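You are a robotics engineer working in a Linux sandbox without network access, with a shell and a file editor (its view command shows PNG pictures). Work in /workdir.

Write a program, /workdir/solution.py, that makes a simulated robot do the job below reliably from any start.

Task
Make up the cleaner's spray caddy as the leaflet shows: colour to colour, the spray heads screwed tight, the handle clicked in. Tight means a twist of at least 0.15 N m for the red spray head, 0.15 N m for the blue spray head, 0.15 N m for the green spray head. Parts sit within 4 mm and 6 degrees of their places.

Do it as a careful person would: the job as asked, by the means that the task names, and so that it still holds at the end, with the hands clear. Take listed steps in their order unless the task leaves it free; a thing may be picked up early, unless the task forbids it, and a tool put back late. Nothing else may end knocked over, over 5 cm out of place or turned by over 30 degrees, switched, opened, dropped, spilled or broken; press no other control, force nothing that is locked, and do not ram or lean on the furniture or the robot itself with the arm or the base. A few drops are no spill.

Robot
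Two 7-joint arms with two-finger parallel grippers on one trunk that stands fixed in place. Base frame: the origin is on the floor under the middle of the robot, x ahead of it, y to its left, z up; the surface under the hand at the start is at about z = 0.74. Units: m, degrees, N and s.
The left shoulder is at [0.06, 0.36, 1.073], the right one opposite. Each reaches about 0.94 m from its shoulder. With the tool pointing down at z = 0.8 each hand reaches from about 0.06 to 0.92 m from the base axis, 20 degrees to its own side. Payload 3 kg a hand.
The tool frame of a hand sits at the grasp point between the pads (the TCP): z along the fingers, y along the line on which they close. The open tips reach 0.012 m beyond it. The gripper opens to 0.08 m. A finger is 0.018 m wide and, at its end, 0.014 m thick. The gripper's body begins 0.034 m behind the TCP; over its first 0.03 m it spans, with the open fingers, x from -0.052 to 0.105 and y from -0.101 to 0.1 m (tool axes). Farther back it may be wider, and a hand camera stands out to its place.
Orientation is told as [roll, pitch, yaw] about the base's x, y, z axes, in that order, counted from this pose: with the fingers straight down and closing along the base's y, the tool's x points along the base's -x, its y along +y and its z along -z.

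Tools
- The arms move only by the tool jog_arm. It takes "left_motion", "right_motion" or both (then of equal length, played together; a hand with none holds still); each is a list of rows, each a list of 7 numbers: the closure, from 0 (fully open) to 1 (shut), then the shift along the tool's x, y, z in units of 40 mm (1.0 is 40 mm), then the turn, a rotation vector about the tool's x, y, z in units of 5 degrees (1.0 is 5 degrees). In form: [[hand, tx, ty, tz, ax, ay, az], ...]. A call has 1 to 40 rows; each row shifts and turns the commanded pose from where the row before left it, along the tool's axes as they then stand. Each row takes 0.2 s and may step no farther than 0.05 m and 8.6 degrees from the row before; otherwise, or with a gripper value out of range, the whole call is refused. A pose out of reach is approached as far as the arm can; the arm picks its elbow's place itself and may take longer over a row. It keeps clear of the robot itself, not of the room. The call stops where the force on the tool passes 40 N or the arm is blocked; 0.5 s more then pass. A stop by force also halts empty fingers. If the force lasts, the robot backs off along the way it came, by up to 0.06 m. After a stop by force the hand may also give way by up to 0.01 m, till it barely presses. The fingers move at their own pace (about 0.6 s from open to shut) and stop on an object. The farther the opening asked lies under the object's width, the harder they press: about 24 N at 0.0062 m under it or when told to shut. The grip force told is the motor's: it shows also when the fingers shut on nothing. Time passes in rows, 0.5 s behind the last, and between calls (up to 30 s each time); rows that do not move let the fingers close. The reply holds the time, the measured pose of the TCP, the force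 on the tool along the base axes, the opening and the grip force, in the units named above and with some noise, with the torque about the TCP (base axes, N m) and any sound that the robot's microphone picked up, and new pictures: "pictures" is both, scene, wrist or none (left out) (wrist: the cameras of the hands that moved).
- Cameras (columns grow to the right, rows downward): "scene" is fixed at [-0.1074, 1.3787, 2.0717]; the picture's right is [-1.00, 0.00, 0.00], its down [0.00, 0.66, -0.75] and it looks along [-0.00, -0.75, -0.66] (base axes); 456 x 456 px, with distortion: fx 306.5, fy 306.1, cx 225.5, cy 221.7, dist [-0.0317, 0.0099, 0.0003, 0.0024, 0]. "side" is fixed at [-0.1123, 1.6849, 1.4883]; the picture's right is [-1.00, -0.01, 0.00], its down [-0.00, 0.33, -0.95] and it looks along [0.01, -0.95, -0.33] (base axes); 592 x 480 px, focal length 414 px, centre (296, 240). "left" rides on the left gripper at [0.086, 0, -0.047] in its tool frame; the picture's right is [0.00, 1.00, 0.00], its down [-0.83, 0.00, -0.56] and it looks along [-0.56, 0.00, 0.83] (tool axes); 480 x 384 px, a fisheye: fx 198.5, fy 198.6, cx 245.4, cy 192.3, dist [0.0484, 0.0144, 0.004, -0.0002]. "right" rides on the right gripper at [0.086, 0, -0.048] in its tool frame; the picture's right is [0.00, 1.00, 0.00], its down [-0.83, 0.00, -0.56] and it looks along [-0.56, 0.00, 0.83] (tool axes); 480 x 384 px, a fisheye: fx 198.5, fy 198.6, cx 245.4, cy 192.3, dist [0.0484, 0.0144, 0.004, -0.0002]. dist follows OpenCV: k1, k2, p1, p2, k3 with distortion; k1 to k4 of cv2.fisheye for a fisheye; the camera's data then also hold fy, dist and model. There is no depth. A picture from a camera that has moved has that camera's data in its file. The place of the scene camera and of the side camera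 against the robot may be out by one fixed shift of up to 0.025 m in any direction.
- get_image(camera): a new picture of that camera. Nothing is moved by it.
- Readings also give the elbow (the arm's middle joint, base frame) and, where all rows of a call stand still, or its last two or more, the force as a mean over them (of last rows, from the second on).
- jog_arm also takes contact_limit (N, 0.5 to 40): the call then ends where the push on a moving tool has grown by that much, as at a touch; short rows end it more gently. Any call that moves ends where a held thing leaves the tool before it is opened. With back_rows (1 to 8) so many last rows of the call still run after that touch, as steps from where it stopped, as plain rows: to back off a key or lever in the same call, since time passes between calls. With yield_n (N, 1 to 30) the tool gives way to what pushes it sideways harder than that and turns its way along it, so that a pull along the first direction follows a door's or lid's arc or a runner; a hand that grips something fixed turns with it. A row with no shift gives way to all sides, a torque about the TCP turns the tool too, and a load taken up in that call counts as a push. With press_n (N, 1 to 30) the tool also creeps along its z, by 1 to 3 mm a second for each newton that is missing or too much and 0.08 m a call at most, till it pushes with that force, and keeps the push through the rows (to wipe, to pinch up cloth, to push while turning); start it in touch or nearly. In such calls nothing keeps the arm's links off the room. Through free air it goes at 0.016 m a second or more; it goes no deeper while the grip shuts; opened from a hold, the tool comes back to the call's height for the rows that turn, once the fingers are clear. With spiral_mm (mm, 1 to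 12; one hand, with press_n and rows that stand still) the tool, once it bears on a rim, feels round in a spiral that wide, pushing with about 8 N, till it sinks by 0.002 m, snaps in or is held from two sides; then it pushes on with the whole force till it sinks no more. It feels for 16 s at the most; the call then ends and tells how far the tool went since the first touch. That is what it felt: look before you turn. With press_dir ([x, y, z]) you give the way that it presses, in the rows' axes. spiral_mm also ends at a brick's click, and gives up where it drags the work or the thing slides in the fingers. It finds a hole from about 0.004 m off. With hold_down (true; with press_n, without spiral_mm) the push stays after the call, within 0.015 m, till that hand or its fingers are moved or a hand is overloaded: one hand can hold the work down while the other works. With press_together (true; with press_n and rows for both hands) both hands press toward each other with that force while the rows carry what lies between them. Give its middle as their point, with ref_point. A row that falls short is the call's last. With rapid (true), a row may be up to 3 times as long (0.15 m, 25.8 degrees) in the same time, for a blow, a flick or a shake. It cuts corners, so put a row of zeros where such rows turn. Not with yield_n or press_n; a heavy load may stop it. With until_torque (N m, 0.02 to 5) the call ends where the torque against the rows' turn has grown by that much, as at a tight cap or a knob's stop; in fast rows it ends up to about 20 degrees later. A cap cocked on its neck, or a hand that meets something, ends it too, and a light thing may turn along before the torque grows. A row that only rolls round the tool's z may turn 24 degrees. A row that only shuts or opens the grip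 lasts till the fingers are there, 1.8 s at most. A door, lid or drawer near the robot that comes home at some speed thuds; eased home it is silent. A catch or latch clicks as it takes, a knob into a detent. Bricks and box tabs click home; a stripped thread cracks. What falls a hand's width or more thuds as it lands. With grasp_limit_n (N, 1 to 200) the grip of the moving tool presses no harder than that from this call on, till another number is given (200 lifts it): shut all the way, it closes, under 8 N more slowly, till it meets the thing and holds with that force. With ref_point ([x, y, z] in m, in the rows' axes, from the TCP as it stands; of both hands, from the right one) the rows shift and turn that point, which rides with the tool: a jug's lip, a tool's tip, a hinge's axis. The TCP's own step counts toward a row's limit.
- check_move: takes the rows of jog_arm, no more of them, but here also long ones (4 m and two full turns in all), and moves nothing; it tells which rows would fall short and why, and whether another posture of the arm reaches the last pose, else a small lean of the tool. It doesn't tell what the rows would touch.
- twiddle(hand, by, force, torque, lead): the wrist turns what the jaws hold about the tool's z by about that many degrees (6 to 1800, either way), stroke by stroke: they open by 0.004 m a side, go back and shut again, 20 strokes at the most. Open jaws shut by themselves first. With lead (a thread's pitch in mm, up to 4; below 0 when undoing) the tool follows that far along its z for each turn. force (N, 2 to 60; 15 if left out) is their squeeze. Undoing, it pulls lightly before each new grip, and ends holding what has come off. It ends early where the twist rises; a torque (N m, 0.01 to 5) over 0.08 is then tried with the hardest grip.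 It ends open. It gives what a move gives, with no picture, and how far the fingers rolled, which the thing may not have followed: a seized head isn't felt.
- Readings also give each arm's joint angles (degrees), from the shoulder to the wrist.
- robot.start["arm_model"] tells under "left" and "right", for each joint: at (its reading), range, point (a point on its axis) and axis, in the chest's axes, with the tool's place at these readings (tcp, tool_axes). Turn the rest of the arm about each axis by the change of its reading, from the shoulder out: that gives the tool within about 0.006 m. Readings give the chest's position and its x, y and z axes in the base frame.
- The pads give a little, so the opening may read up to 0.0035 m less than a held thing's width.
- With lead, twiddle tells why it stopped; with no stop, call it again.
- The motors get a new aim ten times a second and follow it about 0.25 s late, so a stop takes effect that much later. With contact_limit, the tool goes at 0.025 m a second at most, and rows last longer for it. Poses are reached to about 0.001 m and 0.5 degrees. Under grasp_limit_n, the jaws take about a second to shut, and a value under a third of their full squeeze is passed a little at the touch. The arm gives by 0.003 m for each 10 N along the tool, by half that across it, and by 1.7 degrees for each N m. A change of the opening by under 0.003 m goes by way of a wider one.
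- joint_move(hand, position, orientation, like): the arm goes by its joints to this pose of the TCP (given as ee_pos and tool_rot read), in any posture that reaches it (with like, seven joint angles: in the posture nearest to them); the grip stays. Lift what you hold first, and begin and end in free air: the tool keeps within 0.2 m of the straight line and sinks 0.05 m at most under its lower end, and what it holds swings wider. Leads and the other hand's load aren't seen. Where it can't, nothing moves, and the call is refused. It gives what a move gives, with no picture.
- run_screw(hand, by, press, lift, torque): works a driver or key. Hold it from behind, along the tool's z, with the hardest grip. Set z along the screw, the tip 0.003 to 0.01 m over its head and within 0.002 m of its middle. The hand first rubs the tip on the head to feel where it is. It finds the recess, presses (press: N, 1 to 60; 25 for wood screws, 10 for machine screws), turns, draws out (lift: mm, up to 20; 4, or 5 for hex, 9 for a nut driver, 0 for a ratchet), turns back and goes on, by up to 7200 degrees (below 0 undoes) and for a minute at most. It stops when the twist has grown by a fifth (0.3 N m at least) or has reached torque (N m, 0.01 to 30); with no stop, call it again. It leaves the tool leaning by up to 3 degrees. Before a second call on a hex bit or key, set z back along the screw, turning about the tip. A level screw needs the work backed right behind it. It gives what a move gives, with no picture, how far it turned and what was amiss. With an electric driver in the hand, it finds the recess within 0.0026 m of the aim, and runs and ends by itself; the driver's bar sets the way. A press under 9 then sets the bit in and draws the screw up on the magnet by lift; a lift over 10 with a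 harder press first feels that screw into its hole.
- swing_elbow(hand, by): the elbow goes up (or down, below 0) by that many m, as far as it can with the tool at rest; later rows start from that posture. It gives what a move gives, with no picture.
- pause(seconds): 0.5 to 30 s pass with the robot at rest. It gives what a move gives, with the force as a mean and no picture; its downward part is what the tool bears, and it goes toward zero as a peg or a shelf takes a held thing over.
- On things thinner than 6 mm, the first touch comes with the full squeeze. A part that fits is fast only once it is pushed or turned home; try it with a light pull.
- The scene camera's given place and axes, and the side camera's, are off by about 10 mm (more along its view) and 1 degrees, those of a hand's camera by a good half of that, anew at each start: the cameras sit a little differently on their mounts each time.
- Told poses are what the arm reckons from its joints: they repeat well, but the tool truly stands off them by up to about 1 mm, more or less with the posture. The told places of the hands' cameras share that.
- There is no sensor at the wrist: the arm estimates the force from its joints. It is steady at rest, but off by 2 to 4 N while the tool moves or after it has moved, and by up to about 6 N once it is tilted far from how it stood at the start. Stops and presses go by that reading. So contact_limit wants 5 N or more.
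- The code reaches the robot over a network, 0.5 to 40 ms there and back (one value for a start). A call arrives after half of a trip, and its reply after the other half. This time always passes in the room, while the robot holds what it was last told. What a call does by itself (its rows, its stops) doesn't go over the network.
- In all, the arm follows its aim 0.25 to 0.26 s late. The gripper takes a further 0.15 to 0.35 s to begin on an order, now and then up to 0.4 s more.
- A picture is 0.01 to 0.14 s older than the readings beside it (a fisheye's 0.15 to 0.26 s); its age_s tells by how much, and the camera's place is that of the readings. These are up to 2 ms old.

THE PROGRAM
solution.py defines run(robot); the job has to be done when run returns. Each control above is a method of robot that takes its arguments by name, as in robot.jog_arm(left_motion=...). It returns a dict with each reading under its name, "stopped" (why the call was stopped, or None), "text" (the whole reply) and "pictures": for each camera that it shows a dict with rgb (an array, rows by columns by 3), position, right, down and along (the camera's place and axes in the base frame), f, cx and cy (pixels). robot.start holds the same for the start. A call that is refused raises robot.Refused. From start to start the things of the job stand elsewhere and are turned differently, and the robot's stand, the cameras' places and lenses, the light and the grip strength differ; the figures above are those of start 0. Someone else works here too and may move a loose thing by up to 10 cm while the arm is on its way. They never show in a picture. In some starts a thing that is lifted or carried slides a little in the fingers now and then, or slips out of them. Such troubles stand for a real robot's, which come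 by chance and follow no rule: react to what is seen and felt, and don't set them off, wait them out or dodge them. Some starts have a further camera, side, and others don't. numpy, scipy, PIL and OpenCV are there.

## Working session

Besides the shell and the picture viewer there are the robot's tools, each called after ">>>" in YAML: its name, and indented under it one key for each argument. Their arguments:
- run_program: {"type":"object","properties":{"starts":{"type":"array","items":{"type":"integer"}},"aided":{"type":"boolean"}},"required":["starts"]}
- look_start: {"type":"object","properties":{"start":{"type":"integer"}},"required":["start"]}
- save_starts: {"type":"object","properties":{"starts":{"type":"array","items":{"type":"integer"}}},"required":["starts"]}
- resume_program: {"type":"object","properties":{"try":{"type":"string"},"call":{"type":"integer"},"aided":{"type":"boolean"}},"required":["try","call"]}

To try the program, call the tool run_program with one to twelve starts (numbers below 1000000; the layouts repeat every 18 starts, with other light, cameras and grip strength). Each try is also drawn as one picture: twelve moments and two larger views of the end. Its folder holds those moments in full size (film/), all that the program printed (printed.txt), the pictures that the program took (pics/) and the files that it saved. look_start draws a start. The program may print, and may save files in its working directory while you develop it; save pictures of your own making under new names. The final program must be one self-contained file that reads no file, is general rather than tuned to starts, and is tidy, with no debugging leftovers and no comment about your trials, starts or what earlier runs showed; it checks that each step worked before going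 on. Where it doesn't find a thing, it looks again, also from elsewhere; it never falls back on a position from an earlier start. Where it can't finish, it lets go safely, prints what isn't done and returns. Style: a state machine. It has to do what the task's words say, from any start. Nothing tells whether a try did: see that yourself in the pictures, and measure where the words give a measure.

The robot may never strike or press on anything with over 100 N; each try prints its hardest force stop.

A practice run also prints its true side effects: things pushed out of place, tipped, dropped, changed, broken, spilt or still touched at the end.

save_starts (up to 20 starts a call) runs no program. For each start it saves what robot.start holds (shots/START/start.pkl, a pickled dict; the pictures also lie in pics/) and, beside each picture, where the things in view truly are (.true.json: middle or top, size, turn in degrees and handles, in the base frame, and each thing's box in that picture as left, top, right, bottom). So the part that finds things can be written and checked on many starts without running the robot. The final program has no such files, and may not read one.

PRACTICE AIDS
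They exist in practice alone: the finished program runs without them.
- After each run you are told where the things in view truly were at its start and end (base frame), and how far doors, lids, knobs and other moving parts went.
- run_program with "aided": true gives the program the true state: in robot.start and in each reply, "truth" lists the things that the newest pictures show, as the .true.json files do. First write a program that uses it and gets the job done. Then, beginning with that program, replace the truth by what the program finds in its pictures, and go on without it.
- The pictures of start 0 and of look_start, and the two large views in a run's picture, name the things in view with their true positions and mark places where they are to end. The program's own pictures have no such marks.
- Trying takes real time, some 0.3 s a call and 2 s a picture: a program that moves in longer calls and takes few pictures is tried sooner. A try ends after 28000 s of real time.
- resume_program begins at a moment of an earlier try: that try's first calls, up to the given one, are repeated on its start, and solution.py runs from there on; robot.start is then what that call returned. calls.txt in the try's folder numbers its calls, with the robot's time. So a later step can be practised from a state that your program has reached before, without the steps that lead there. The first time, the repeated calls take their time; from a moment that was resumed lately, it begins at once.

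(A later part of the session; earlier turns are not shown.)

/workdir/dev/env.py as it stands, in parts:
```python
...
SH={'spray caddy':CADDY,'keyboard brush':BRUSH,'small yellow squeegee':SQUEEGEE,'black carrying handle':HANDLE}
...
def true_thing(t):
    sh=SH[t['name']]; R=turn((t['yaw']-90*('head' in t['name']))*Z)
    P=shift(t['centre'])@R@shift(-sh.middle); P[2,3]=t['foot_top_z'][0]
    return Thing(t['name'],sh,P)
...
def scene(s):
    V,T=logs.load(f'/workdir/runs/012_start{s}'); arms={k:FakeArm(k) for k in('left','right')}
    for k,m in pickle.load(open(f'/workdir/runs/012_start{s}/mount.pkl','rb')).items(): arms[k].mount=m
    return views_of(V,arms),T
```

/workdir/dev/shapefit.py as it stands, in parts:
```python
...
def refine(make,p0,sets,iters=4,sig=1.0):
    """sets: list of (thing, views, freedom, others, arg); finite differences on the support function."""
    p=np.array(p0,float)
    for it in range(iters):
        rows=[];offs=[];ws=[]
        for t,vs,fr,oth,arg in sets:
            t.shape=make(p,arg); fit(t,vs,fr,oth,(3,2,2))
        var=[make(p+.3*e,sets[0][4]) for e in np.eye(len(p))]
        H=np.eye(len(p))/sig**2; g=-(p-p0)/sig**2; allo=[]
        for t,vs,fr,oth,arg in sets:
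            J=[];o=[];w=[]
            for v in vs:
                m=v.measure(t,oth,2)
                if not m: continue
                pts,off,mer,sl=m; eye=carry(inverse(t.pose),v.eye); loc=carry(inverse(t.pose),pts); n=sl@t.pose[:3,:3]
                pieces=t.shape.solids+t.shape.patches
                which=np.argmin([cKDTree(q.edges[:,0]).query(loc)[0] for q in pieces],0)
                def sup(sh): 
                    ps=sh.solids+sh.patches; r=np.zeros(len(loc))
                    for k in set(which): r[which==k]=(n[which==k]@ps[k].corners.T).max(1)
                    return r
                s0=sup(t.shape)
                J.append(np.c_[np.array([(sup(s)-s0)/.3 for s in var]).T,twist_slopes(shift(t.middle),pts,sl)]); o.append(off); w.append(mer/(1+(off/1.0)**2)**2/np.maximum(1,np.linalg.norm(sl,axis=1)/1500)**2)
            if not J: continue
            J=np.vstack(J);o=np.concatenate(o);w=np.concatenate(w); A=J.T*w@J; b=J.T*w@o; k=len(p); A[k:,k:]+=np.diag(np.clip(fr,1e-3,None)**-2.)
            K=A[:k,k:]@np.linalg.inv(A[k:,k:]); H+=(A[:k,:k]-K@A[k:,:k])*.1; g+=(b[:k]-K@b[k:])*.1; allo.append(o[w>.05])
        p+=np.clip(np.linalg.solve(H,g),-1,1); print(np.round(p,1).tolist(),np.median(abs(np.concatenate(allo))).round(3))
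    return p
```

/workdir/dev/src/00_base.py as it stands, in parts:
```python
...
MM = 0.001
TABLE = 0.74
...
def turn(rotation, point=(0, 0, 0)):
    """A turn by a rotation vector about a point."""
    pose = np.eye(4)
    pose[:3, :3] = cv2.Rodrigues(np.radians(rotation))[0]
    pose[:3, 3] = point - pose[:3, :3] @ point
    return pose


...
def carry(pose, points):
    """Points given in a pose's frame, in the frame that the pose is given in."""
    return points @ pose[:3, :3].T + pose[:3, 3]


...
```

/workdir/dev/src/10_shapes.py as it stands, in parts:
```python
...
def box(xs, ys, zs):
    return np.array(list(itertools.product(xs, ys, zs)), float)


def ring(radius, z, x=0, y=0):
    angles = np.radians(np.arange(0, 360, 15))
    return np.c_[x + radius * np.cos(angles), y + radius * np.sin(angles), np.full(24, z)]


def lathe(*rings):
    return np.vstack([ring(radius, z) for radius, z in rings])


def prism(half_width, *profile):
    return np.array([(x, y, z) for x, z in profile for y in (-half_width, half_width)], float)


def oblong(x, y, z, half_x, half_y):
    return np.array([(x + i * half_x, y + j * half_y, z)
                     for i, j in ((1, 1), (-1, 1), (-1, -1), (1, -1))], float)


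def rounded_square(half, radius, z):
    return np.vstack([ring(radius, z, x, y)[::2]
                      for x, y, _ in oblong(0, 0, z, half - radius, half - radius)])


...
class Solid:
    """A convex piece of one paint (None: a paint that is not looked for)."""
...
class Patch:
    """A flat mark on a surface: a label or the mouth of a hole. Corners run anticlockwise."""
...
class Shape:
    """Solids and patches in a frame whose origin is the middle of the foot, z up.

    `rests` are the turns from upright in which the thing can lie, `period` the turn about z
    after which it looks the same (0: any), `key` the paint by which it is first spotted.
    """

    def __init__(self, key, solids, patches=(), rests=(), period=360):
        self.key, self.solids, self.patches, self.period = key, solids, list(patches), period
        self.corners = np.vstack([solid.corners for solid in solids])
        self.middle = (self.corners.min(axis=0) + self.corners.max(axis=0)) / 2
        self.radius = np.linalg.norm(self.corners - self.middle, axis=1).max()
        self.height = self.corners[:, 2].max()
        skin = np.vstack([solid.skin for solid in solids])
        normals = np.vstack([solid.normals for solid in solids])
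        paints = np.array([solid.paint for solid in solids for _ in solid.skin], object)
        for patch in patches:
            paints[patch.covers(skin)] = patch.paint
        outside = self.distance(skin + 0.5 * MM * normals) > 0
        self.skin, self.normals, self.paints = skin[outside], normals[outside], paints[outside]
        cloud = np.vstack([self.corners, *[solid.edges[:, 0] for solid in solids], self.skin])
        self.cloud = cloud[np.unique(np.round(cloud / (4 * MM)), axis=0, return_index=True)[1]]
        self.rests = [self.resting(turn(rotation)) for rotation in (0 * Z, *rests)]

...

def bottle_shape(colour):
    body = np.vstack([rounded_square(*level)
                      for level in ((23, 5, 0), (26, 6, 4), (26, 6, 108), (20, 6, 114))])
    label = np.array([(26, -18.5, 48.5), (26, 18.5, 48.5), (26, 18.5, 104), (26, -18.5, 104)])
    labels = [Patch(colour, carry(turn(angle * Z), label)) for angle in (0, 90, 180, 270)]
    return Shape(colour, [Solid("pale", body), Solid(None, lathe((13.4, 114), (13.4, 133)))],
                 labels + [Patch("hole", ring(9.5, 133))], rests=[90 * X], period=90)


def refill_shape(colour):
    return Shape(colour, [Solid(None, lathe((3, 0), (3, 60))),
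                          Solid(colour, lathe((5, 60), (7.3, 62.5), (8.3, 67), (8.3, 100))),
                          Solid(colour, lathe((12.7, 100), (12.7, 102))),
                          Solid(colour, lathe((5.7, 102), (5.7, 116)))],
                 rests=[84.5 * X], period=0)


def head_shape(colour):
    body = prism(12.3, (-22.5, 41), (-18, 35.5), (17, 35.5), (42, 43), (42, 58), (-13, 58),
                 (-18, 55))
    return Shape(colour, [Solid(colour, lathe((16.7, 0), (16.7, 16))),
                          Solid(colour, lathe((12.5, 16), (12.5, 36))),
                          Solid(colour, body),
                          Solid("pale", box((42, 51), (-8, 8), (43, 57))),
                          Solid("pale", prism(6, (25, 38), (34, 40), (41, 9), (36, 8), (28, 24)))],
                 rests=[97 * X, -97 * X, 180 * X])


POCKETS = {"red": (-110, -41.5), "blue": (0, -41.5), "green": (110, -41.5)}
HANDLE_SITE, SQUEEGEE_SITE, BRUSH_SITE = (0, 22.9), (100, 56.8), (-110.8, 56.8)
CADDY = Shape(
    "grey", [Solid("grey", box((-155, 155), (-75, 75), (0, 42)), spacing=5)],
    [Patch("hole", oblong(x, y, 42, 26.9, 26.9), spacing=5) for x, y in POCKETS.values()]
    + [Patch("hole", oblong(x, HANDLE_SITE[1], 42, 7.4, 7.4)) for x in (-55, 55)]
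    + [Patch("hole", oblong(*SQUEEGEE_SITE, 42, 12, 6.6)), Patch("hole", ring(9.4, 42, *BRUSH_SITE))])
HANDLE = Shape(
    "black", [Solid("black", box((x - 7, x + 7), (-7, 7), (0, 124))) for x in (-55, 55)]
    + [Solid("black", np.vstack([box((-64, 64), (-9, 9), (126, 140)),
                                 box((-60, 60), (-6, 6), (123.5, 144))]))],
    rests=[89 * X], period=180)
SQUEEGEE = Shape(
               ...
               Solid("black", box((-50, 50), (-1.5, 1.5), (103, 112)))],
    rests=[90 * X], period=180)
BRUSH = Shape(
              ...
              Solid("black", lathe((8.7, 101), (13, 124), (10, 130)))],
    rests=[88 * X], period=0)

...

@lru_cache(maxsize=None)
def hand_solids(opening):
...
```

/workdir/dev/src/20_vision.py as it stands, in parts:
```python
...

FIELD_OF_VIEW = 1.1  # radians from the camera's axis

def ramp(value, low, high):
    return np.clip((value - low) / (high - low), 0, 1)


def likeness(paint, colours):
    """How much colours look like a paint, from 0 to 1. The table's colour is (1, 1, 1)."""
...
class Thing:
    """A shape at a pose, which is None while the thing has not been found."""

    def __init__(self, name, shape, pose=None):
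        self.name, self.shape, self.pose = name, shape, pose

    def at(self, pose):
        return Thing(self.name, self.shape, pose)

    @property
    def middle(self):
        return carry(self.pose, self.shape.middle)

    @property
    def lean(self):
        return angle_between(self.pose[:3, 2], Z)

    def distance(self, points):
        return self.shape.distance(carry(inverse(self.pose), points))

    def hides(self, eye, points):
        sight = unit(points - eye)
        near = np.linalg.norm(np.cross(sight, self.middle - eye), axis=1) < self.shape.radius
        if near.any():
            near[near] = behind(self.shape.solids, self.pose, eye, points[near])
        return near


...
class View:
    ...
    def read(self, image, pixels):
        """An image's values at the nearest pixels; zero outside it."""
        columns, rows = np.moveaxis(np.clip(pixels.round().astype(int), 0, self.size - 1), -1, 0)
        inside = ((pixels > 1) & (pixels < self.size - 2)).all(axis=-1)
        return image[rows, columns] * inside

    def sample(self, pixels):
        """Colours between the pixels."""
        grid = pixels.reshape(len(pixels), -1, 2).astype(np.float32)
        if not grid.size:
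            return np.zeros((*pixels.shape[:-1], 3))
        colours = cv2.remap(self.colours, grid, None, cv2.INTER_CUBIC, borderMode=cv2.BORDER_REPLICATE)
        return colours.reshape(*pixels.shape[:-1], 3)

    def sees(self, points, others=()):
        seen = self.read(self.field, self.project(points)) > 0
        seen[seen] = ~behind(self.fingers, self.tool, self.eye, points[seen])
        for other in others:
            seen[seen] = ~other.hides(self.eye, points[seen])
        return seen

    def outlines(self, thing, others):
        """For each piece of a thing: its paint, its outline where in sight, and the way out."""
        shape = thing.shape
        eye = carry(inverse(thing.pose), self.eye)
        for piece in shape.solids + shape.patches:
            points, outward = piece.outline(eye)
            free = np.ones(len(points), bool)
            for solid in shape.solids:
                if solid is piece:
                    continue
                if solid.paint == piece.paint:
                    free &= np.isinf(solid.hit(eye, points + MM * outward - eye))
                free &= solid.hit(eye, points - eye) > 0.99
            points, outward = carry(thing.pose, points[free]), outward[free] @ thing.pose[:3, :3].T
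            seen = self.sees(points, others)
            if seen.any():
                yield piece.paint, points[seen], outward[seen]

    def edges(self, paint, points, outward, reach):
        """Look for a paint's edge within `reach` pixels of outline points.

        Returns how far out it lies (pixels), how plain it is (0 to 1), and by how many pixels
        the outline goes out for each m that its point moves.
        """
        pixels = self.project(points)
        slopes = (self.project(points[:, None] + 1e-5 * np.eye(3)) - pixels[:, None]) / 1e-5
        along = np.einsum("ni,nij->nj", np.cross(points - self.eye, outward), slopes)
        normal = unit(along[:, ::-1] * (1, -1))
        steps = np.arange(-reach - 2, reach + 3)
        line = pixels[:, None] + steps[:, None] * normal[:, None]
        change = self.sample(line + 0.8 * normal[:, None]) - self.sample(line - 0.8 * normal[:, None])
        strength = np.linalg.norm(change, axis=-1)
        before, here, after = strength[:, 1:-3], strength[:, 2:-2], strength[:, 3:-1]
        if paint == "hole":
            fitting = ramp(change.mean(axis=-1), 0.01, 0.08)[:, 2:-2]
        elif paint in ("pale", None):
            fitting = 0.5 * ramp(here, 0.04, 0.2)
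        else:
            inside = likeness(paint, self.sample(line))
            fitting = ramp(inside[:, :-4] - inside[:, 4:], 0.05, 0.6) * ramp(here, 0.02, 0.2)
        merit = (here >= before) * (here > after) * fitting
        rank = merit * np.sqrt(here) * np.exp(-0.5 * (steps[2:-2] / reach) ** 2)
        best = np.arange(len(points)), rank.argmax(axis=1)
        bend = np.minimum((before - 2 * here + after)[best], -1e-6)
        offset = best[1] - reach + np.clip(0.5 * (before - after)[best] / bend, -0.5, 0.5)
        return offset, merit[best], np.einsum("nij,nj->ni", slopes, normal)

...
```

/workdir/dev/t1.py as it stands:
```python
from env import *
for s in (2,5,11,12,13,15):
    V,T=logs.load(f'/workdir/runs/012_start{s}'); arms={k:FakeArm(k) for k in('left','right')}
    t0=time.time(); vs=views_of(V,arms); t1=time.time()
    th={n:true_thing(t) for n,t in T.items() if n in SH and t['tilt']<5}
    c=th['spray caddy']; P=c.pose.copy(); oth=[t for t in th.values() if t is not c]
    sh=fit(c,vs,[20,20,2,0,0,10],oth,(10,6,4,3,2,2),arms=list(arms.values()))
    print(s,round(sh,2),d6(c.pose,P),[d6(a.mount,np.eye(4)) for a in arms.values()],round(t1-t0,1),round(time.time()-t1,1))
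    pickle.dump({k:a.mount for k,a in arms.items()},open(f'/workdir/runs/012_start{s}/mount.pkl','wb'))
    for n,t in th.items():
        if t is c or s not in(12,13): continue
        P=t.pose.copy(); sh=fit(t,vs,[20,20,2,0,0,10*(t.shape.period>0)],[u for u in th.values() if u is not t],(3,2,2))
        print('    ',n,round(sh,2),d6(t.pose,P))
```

View /workdir/view/a.png

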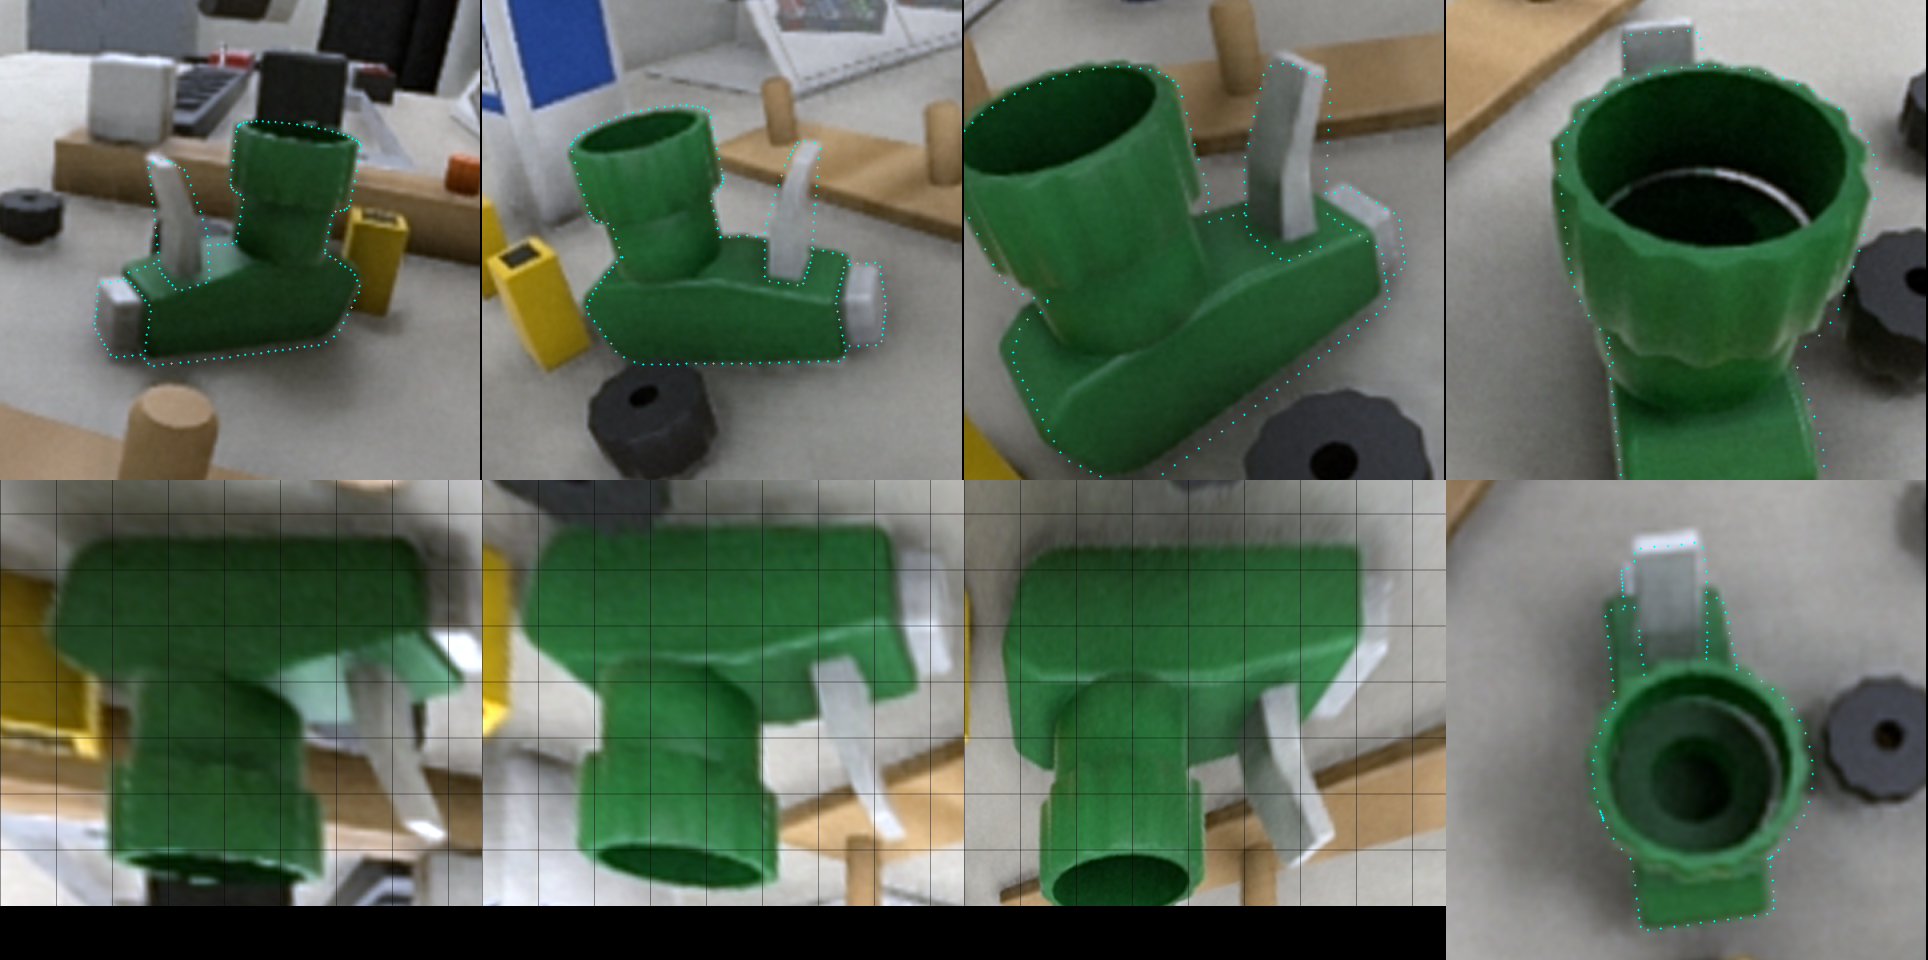

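```bash
cd /workdir && python3 - <<'E'
p='dev/src/10_shapes.py'; s=open(p).read()
s=s.replace('''    after which it looks the same (0: any), `key` the paint by which it is first spotted.
''','''    after which it looks the same (0: any), `key` the paint by which it is first spotted, and
    `rack` the height of the rack in which it is kept.
''')
s=s.replace('''rests=(), period=360):
        self.key, self.solids, self.patches, self.period = key, solids, list(patches), period
''','''rests=(), period=360, rack=0):
        self.key, self.solids, self.patches = key, solids, list(patches)
        self.period, self.rack = period, rack * MM
''')
s=s.replace("rests=[84.5 * X], period=0)","rests=[84.5 * X], period=0, rack=58)").replace("rests=[88 * X], period=0)","rests=[88 * X], period=0, rack=58)")
s=s.replace("rests=[89 * X], period=180)","rests=[89 * X], period=180, rack=34)").replace("rests=[90 * X], period=180)","rests=[90 * X], period=180, rack=34)")
open(p,'w').write(s)
p='dev/src/20_vision.py'; s=open(p).read()
s=s.replace('''    def distance(self, points):
        return self.shape.distance(carry''','''    @property
    def shows_from(self):
        """The height below which a rack may hide the thing."""
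        return TABLE + self.shape.rack if self.shape.rack and self.lean < 20 else 0.0

    def distance(self, points):
        return self.shape.distance(carry''')
s=s.replace('''            seen = self.sees(points, others)
''','''            seen = self.sees(points, others) & (points[:, 2] > thing.shows_from)
''')
open(p,'w').write(s)
E
cat > dev/t4.py <<'E'
from shapefit import *
sc=[]
for s in (2,5,11,12,13,15):
    vs,T=scene(s); th={n:true_thing(t) for n,t in T.items() if n in SH and t['tilt']<5}; sc.append((vs,th))
def sets(key):
    o=[]
    for vs,th in sc:
        for n,t in th.items():
            if key in n:
                near=sorted([v for v in vs if v.sees(t.middle[None])[0]],key=lambda v:np.linalg.norm(v.eye-t.middle))[:9]
                o.append((t,near,[9,9,1,0,0,10*(t.shape.period>0)],[u for u in th.values() if u is not t],n.split()[0]))
    return o
def head(p,c):
    r1,h1,r2,w,x1,z1,x2,zb,x3,xf,z3,x4,x5,z5,nw,nx,n0,n1=p
    return Shape(c,[Solid(c,lathe((r1,0),(r1,h1))),Solid(c,lathe((r2,h1),(r2,36))),Solid(c,prism(w,(x1,z1),(x2,zb),(x3,zb),(xf,z3),(xf,58),(x4,58),(x5,z5))),Solid('pale',box((xf,nx),(-nw,nw),(n0,n1))),Solid("pale", prism(5, (25, 38), (32, 40), (40, 10), (37, 9), (29, 24)))])
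refine(head,[16.7,16,13,12.3,-22.5,41,-18,35.5,17,42,43,-13,-18,55,8,51,43,57],sets('head'))
def refill(p,c):
    a,z0,b,r,f,f0,f1,k=p
    return Shape(c,[Solid(None,lathe((3,0),(3,60))),Solid(c,lathe((a,z0),(b,z0+2.5),(r,z0+7),(r,f0))),Solid(c,lathe((f,f0),(f,f1))),Solid(c,lathe((k,f1),(k,116)))],period=0,rack=58)
refine(refill,[5,60,7.3,8.3,12.7,100,102,5.7],sets('refill'))
def bottle(p,c):
    h,rr,z1,h2,z2,lw,l0,l1,nr,hr=p
    body=np.vstack([rounded_square(*level) for level in ((23,5,0),(h,rr,4),(h,rr,z1),(h2,rr,z2))])
    label=np.array([(26.1,-lw,l0),(26.1,lw,l0),(26.1,lw,l1),(26.1,-lw,l1)])
    return Shape(c,[Solid('pale',body),Solid(None,lathe((nr,114),(nr,133)))],[Patch(c,carry(turn(a*Z),label)) for a in (0,90,180,270)]+[Patch('hole',ring(hr,133))],period=90)
refine(bottle,[26,6,108,20,114,18.5,48.5,104,13.4,9.5],sets('bottle'),3)
def handle(p,c):
    x,a,b,L,w,z0,z1,L2,w2,z2=p
    return Shape('black',[Solid('black',box((u-a,u+a),(-b,b),(0,124))) for u in(-x,x)]+[Solid('black',np.vstack([box((-L,L),(-w,w),(z0,z1)),box((-L2,L2),(-w2,w2),(z2,144))]))],period=180,rack=34)
refine(handle,[55,7,7,64,9,126,140,60,6,123.5],sets('handle'))
def sq(p,c):
    a,b,z0,L,w,z1,L2,w2=p
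    return Shape('yellow',[Solid('yellow',box((-a,a),(-b,b),(0,z0))),Solid('yellow',box((-L,L),(-w,w),(z0,z1))),Solid('black',box((-L2,L2),(-w2,w2),(z1,112)))],period=180,rack=34)
refine(sq,[11,5.5,90,50,5.7,103,50,1.5],sets('squee'))
def br(p,c):
    a,z0,b,z1,r1,r2,z2,r3=p
    return Shape('black',[Solid('brown',lathe((a,0),(a,z0))),Solid(None,lathe((b,z0),(b,z1))),Solid('black',lathe((r1,z1),(r2,z2),(r3,130)))],period=0,rack=58)
refine(br,[8,85,9,101,8.7,13,124,10],sets('brush'))
E
time python3 dev/t4.py
```

```text
[16.2, 16.2, 13.1, 11.7, -22.7, 40.8, -18.1, 35.2, 17.4, 42.3, 42.8, -13.0, -18.2, 55.0, 7.6, 50.6, 43.1, 57.1] 0.345
[16.0, 16.3, 13.2, 11.4, -22.8, 40.7, -18.1, 35.1, 17.5, 42.4, 42.8, -13.0, -18.2, 54.9, 7.4, 50.4, 43.1, 57.0] 0.251
[15.9, 16.2, 13.2, 11.3, -22.8, 40.6, -18.1, 35.0, 17.5, 42.5, 42.8, -13.0, -18.3, 54.9, 7.3, 50.3, 43.2, 57.0] 0.234
[15.8, 16.3, 13.2, 11.3, -22.8, 40.5, -18.1, 35.0, 17.6, 42.5, 42.8, -13.0, -18.3, 54.8, 7.3, 50.3, 43.2, 57.0] 0.23
[5.1, 60.4, 7.3, 8.1, 12.6, 100.2, 102.3, 5.6] 0.305
[5.1, 60.4, 7.1, 8.0, 12.6, 100.3, 102.4, 5.6] 0.278
[5.1, 60.4, 7.1, 8.0, 12.6, 100.3, 102.5, 5.5] 0.271
[5.1, 60.4, 7.0, 7.9, 12.6, 100.3, 102.5, 5.5] 0.267
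[25.7, 5.8, 107.9, 20.3, 113.8, 18.3, 48.5, 103.8, 13.5, 9.3] 0.312
[25.5, 5.8, 107.8, 20.4, 113.7, 18.3, 48.5, 103.8, 13.5, 9.3] 0.281
[25.5, 5.9, 107.8, 20.5, 113.7, 18.2, 48.4, 103.7, 13.5, 9.3] 0.276
[55.1, 6.6, 6.6, 63.2, 8.4, 126.1, 140.4, 59.8, 5.6, 124.0] 0.433
[55.1, 6.5, 6.5, 62.9, 8.3, 126.0, 140.5, 59.8, 5.4, 124.0] 0.185
[55.1, 6.5, 6.4, 62.7, 8.2, 126.0, 140.5, 59.8, 5.3, 124.0] 0.174
[55.1, 6.5, 6.4, 62.5, 8.1, 125.9, 140.6, 59.8, 5.3, 124.0] 0.174
[10.8, 5.4, 89.9, 49.5, 4.8, 103.0, 49.7, 1.1] 0.328
[10.7, 5.3, 89.8, 49.3, 4.3, 102.9, 49.7, 1.0] 0.254
[10.8, 5.3, 89.6, 49.2, 4.0, 102.8, 49.6, 0.9] 0.231
[10.8, 5.2, 89.5, 49.3, 3.8, 102.8, 49.6, 0.9] 0.215
[7.8, 85.0, 9.0, 100.9, 8.9, 12.8, 124.3, 10.3] 0.214
[7.7, 85.0, 8.9, 100.9, 9.0, 12.8, 124.3, 10.4] 0.192
[7.6, 85.0, 8.9, 100.9, 9.0, 12.8, 124.3, 10.4] 0.19
[7.6, 85.0, 8.9, 100.9, 9.0, 12.8, 124.3, 10.4] 0.19
real	1m3.343s
user	1m3.005s
sys	0m0.396s
```

```bash
cd /workdir && python3 - <<'E'
p='dev/src/20_vision.py'; s=open(p).read()
s=s.replace('''        change = self.sample(line + 0.8 * normal[:, None]) - self.sample(line - 0.8 * normal[:, None])
''','''        outer, inner = (self.sample(line + side * normal[:, None]).clip(0) for side in (0.8, -0.8))
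        change = outer ** GAMMA - inner ** GAMMA
''').replace("FIELD_OF_VIEW = 1.1","GAMMA = 2.2\nFIELD_OF_VIEW = 1.1")
open(p,'w').write(s)
E
python3 dev/t1.py | grep -v '^  '; sed -i 's/p+=np.clip(np.linalg.solve(H,g),-1,1); print/p+=np.clip(np.linalg.solve(H,g),-1,1)*1.3\n    print/' dev/shapefit.py; python3 dev/t4.py
```

```text
2 0.88 [ 1.14 -0.08 -0.69  0.   -0.    0.17] [array([ -1.71,   4.43, -14.98,   0.3 ,   0.29,  -0.13]), array([ 3.28,  1.69, -2.54,  0.16,  0.34, -0.45])] 0.2 1.3
5 0.87 [-0.85 -0.2   0.61  0.   -0.    0.23] [array([ 3.06,  0.95, 15.11,  0.41,  0.4 , -0.8 ]), array([ 3.12, -1.92,  8.96, -0.07, -0.34,  0.2 ])] 0.2 1.2
11 0.88 [-0.34 -0.69 -0.37  0.   -0.   -0.22] [array([-1.54,  4.07, -1.1 ,  0.07,  0.99,  0.31]), array([-1.62,  4.25, -5.02, -0.26,  0.66, -0.23])] 0.2 1.2
12 0.84 [-1.48 -0.49 -0.29  0.    0.    0.01] [array([ 0.2 ,  2.03, -0.65, -0.13, -0.57, -0.01]), array([ 1.31,  2.  , -7.05,  0.19, -0.  , -0.15])] 0.2 1.2
13 0.89 [-0.61 -0.3   0.69  0.   -0.    0.17] [array([-2.27, -2.11,  1.26,  0.32,  0.38, -0.54]), array([-4.17,  8.17,  3.89, -0.64, -0.22,  0.31])] 0.2 1.2
15 0.83 [-0.32  0.9  -0.31  0.   -0.    0.25] [array([-3.98,  5.48,  1.67,  0.4 ,  0.11,  0.3 ]), array([-4.39, -4.45,  8.36, -0.21,  0.35, -0.29])] 0.2 1.2
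[16.5, 16.3, 13.7, 11.7, -23.3, 40.4, -18.1, 34.9, 17.7, 43.0, 42.9, -13.1, -18.8, 54.9, 7.1, 50.1, 43.1, 56.9] 0.191
[5.2, 60.1, 7.3, 8.5, 12.8, 100.3, 102.6, 5.6] 0.236
[25.3, 5.6, 107.6, 20.6, 113.6, 18.6, 48.0, 104.4, 13.5, 9.6] 0.28
[55.1, 7.0, 6.8, 62.9, 8.6, 125.6, 140.5, 60.0, 5.7, 123.5] 0.154
[11.1, 5.7, 89.1, 49.6, 4.3, 102.5, 49.8, 1.4] 0.197
[8.0, 85.2, 9.2, 100.5, 9.5, 13.3, 124.4, 10.8] 0.165
```

```bash
cd /workdir && cat dev/e9.py | head -50; grep -h -m3 -i "torque\|click" runs/011_start0/printed.txt | cut -c1-600
```

```text
def run(robot):
    x=Y(robot); h='left'
    for c,a0,ang in (('blue',90,4),('red',-20,8)):
        n=c+' spray head'; t=x.T[n]; a=t['yaw']-90; R=rot(0,0,a); H=np.array(t['centre'])-d2(a)*.0143
        x.go(h,at(H,.96),R,g=.3); x.go(h,at(H,.9))
        x.go(h,at(H,.789),step=.02); x.go(h,g=1,still=3,tag='grip'); x.go(h,at(H,.96),step=.02); x.go(h,[.6,.1,1.03])
        P=np.array(x.T[('blue' if c=='blue' else 'green')+' refill']['centre']); yw=a0; x.go(h,at(P,1.03),rot(0,0,yw)); x.go(h,at(P,.955),step=.02,still=5,tag='above'); x.tr(h,n,'above')
        x.go(h,at(P,.90),step=.002,contact_limit=6,tag='down'); x.tr(h,n,'down')
        if x.pose(h)[0][2]>.924: x.go(h,press_n=5,spiral_mm=3,still=3,tag='spiral'); x.tr(h,n,'down'); print(x.T['spray caddy'])
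        P=x.pose(h)[0]; tot=0
        for k in range(6):
            y0=x.last['left_tool_rot'][2]
            r=x.call('jog_arm',left_motion=[[1,0,0,.003*ang/360/.04,0,0,ang/5]]*(90//ang)+[[1,0,0,0,0,0,90%ang/5]],until_torque=.4)
            if not r['stopped']: r=x.call('jog_arm',left_motion=[[1,0,0,.003*ang/360/.04,0,0,ang/5]]*(90//ang)+[[1,0,0,0,0,0,90%ang/5]],until_torque=.4)
            x.sync(h); tot+=(y0-x.last['left_tool_rot'][2]+10)%360-10; x.brief(h,'turn %d'%tot)
            z=x.pose(h)[0][2]
            x.go(h,g=.3,still=2); x.go(h,at(P,z+.04)); x.tr(h,n,'free')
            if r['stopped']: break
            x.go(h,None,rot(0,0,yw-90),ang=8); x.go(h,None,rot(0,0,yw),ang=20); x.go(h,at(P,z),step=.02); x.go(h,g=1,still=3,tag='regrip')
        print(x.T['spray caddy']); x.go(h,at(P,1.02)); x.go(h,None,rot(0,0,-20))
    x.go('left',[.45,.5,1.1],rot())
    h='right'; cy=x.T['spray caddy']['yaw']
    for n,zg,loc,yw in (('black carrying handle',.878,(0,.023),near(cy,0,180)),('small yellow squeegee',.842,(.1,.057),near(cy,0,180)),('keyboard brush',.866,(-.111,.057),0)):
        t=x.T[n]
        x.go(h,at(t['centre'],1.05),rot(),g=.4); x.go(h,at(t['centre'],.93)); x.tr(h,n,'pre')
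        x.go(h,at(t['centre'],zg),step=.02); x.go(h,g=1,still=3,tag='grip'); x.go(h,at(t['centre'],1.1),step=.02); x.tr(h,n,'lifted')
        P=cad(x,*loc); x.go(h,at(P,1.1),rot(0,0,yw)); x.go(h,at(P,zg+.045),step=.02,still=5,tag='above'); x.tr(h,n,'above')
        r=x.go(h,at(P,zg-.003),step=.003,contact_limit=6,tag='insert'); x.tr(h,n,'in')
        if x.pose(h)[0][2]>zg+.034: x.go(h,press_n=6,spiral_mm=3,still=3,tag='spiral')
        if 'handle' in n:
            for f in (12,20,28): x.go(h,at(x.pose(h)[0],zg-.01),step=.002,contact_limit=f,tag='push'); x.tr(h,n,'in')
        x.go(h,g=.4,still=2); x.go(h,at(P,1.0)); x.tr(h,n,'done')
    x.save()
turn 914 l 284.1 [0.604, -0.0745, 0.926] [0.0, 0.2, 74.7] dev [0. 0. 0.] [0. 0. 0.] F [-1.1, -0.1, -0.4] Mz -0.06 w 0.0235 24.1 ['stopped in row 6 (left hand): the torque grew by the amount asked; the commanded pose is now the measured one']
```

```bash
cd /workdir && python3 - <<'E'
p='dev/src/10_shapes.py'; s=open(p).read()
a=s.index('def bottle_shape'); b=s.index('@lru_cache')
s=s[:a]+'''def bottle_shape(colour):
    body = np.vstack([rounded_square(*level)
                      for level in ((23, 5, 0), (25.7, 6, 4), (25.7, 6, 107.5), (20.5, 6, 114))])
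    label = np.array([(26, -18.6, 48), (26, 18.6, 48), (26, 18.6, 104.4), (26, -18.6, 104.4)])
    labels = [Patch(colour, carry(turn(angle * Z), label)) for angle in (0, 90, 180, 270)]
    return Shape(colour, [Solid("pale", body), Solid(None, lathe((13.5, 114), (13.5, 133)))],
                 labels + [Patch("hole", ring(9.6, 133))], rests=[90 * X], period=90)


def refill_shape(colour):
    return Shape(colour, [Solid(None, lathe((3, 0), (3, 60))),
                          Solid(colour, lathe((5.2, 60), (7.3, 62.5), (8.5, 67), (8.5, 100.2))),
                          Solid(colour, lathe((12.8, 100.2), (12.8, 102.4))),
                          Solid(colour, lathe((5.6, 102.4), (5.6, 116)))],
                 rests=[84.5 * X], period=0, rack=58)


def head_shape(colour):
    body = prism(11.8, (-23, 40.4), (-18, 35), (17.7, 35), (43, 43), (43, 58), (-13, 58),
                 (-18.8, 55))
    return Shape(colour, [Solid(colour, lathe((16.5, 0), (16.5, 16.2))),
                          Solid(colour, lathe((13.8, 16.2), (13.8, 36))),
                          Solid(colour, body),
                          Solid("pale", box((43, 50.7), (-7.3, 7.3), (43, 57))),
                          Solid("pale", prism(5, (25, 38), (32, 40), (40, 10), (37, 9), (29, 24)))],
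                 rests=[97 * X, -97 * X, 180 * X])


POCKETS = {"red": (-110, -41.5), "blue": (0, -41.5), "green": (110, -41.5)}
HANDLE_SITE, SQUEEGEE_SITE, BRUSH_SITE = (0, 22.9), (100, 56.8), (-110.8, 56.8)
CADDY = Shape(
    "grey", [Solid("grey", box((-155, 155), (-75, 75), (0, 42)), spacing=5)],
    [Patch("hole", oblong(x, y, 42, 26.9, 26.9), spacing=5) for x, y in POCKETS.values()]
    + [Patch("hole", oblong(x, HANDLE_SITE[1], 42, 7.4, 7.4)) for x in (-55, 55)]
    + [Patch("hole", oblong(*SQUEEGEE_SITE, 42, 12, 6.6)), Patch("hole", ring(9.4, 42, *BRUSH_SITE))])
HANDLE = Shape(
    "black", [Solid("black", box((x - 7, x + 7), (-7, 7), (0, 124))) for x in (-55, 55)]
    + [Solid("black", np.vstack([box((-63.2, 63.2), (-8.7, 8.7), (125.6, 140.5)),
                                 box((-60, 60), (-5.7, 5.7), (123.5, 144))]))],
    rests=[89 * X], period=180, rack=34)
SQUEEGEE = Shape(
    "yellow", [Solid("yellow", box((-11, 11), (-5.7, 5.7), (0, 89))),
               Solid("yellow", box((-49.8, 49.8), (-4.3, 4.3), (89, 102.5))),
               Solid("black", box((-49.8, 49.8), (-1.4, 1.4), (102.5, 112)))],
    rests=[90 * X], period=180, rack=34)
BRUSH = Shape(
    "black", [Solid("brown", lathe((8, 0), (8, 85))), Solid(None, lathe((9.2, 85), (9.2, 100.5))),
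              Solid("black", lathe((9.5, 100.5), (13.2, 124.4), (10.8, 130)))],
    rests=[88 * X], period=0, rack=58)


'''+s[b:]
open(p,'w').write(s)
p='dev/src/20_vision.py'; s=open(p).read()
a=s.index('        change = outer ** GAMMA'); b=s.index('        best = np.arange(len(points))')
s=s[:a]+'''        strength = np.linalg.norm(outer ** GAMMA - inner ** GAMMA, axis=-1)
        before, here, after = strength[:, 1:-3], strength[:, 2:-2], strength[:, 3:-1]
        change = (outer - inner)[:, 2:-2]
        contrast = np.linalg.norm(change, axis=-1)
        if paint == "hole":
            fitting = ramp(change.mean(axis=-1), 0.01, 0.08)
        elif paint in ("pale", None):
            fitting = 0.5 * ramp(contrast, 0.04, 0.2)
        else:
            inside = likeness(paint, self.sample(line))
            fitting = ramp(inside[:, :-4] - inside[:, 4:], 0.05, 0.6) * ramp(contrast, 0.02, 0.2)
        merit = (here >= before) * (here > after) * fitting
        rank = merit * np.sqrt(contrast) * np.exp(-0.5 * (steps[2:-2] / reach) ** 2)
'''+s[b:]
open(p,'w').write(s)
E
cat > dev/t4.py <<'E'
from shapefit import *
sets=[]
for s in (2,5,11,12,13,15):
    vs,T=scene(s); th={n:true_thing(t) for n,t in T.items() if n in SH and t['tilt']<5}; t=th['spray caddy']
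    sets.append((t,vs[5:12]+vs[15:],[9,9,2,0,0,10],[u for u in th.values() if u is not t],0))
def cad(p,c):
    L,W,px,py,ph,sx,sy,sh,qx,qy,qa,qb,bx,by,br=p
    return Shape("grey",[Solid("grey",box((-L,L),(-W,W),(0,42)),spacing=5)],[Patch("hole",oblong(x,py,42,ph,ph),spacing=5) for x in(-px,0,px)]+[Patch("hole",oblong(x,sy,42,sh,sh)) for x in(-sx,sx)]+[Patch("hole",oblong(qx,qy,42,qa,qb)),Patch("hole",ring(br,42,bx,by))])
refine(cad,[155,75,110,-41.5,26.9,55,22.9,7.4,100,56.8,12,6.6,-110.8,56.8,9.4],sets,3)
E
python3 dev/t1.py | grep -v '^  ';python3 dev/t4.py
```

```text
2 0.88 [ 1.14 -0.07 -0.68  0.   -0.    0.17] [array([ -1.69,   4.44, -15.01,   0.3 ,   0.29,  -0.13]), array([ 3.28,  1.7 , -2.54,  0.16,  0.34, -0.45])] 0.2 1.2
5 0.87 [-0.84 -0.19  0.59  0.   -0.    0.23] [array([ 3.04,  0.94, 15.12,  0.41,  0.4 , -0.8 ]), array([ 3.13, -1.92,  8.97, -0.07, -0.34,  0.2 ])] 0.2 1.2
11 0.89 [-0.34 -0.69 -0.38  0.   -0.   -0.23] [array([-1.51,  4.07, -1.09,  0.07,  0.98,  0.31]), array([-1.64,  4.25, -5.01, -0.26,  0.66, -0.23])] 0.2 1.2
12 0.84 [-1.48 -0.48 -0.3   0.    0.    0.01] [array([ 0.21,  2.06, -0.66, -0.12, -0.57, -0.01]), array([ 1.31,  2.03, -7.06,  0.19, -0.  , -0.15])] 0.2 1.1
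13 0.89 [-0.61 -0.31  0.67  0.   -0.    0.17] [array([-2.27, -2.08,  1.26,  0.33,  0.38, -0.53]), array([-4.17,  8.17,  3.91, -0.64, -0.22,  0.31])] 0.2 1.2
15 0.83 [-0.32  0.92 -0.32  0.   -0.    0.25] [array([-3.98,  5.46,  1.68,  0.4 ,  0.11,  0.3 ]), array([-4.37, -4.45,  8.38, -0.21,  0.35, -0.29])] 0.2 1.2
[155.0, 75.1, 109.9, -41.1, 27.4, 54.9, 22.9, 7.9, 99.8, 56.8, 12.5, 7.2, -110.3, 57.0, 10.0] 0.208
```

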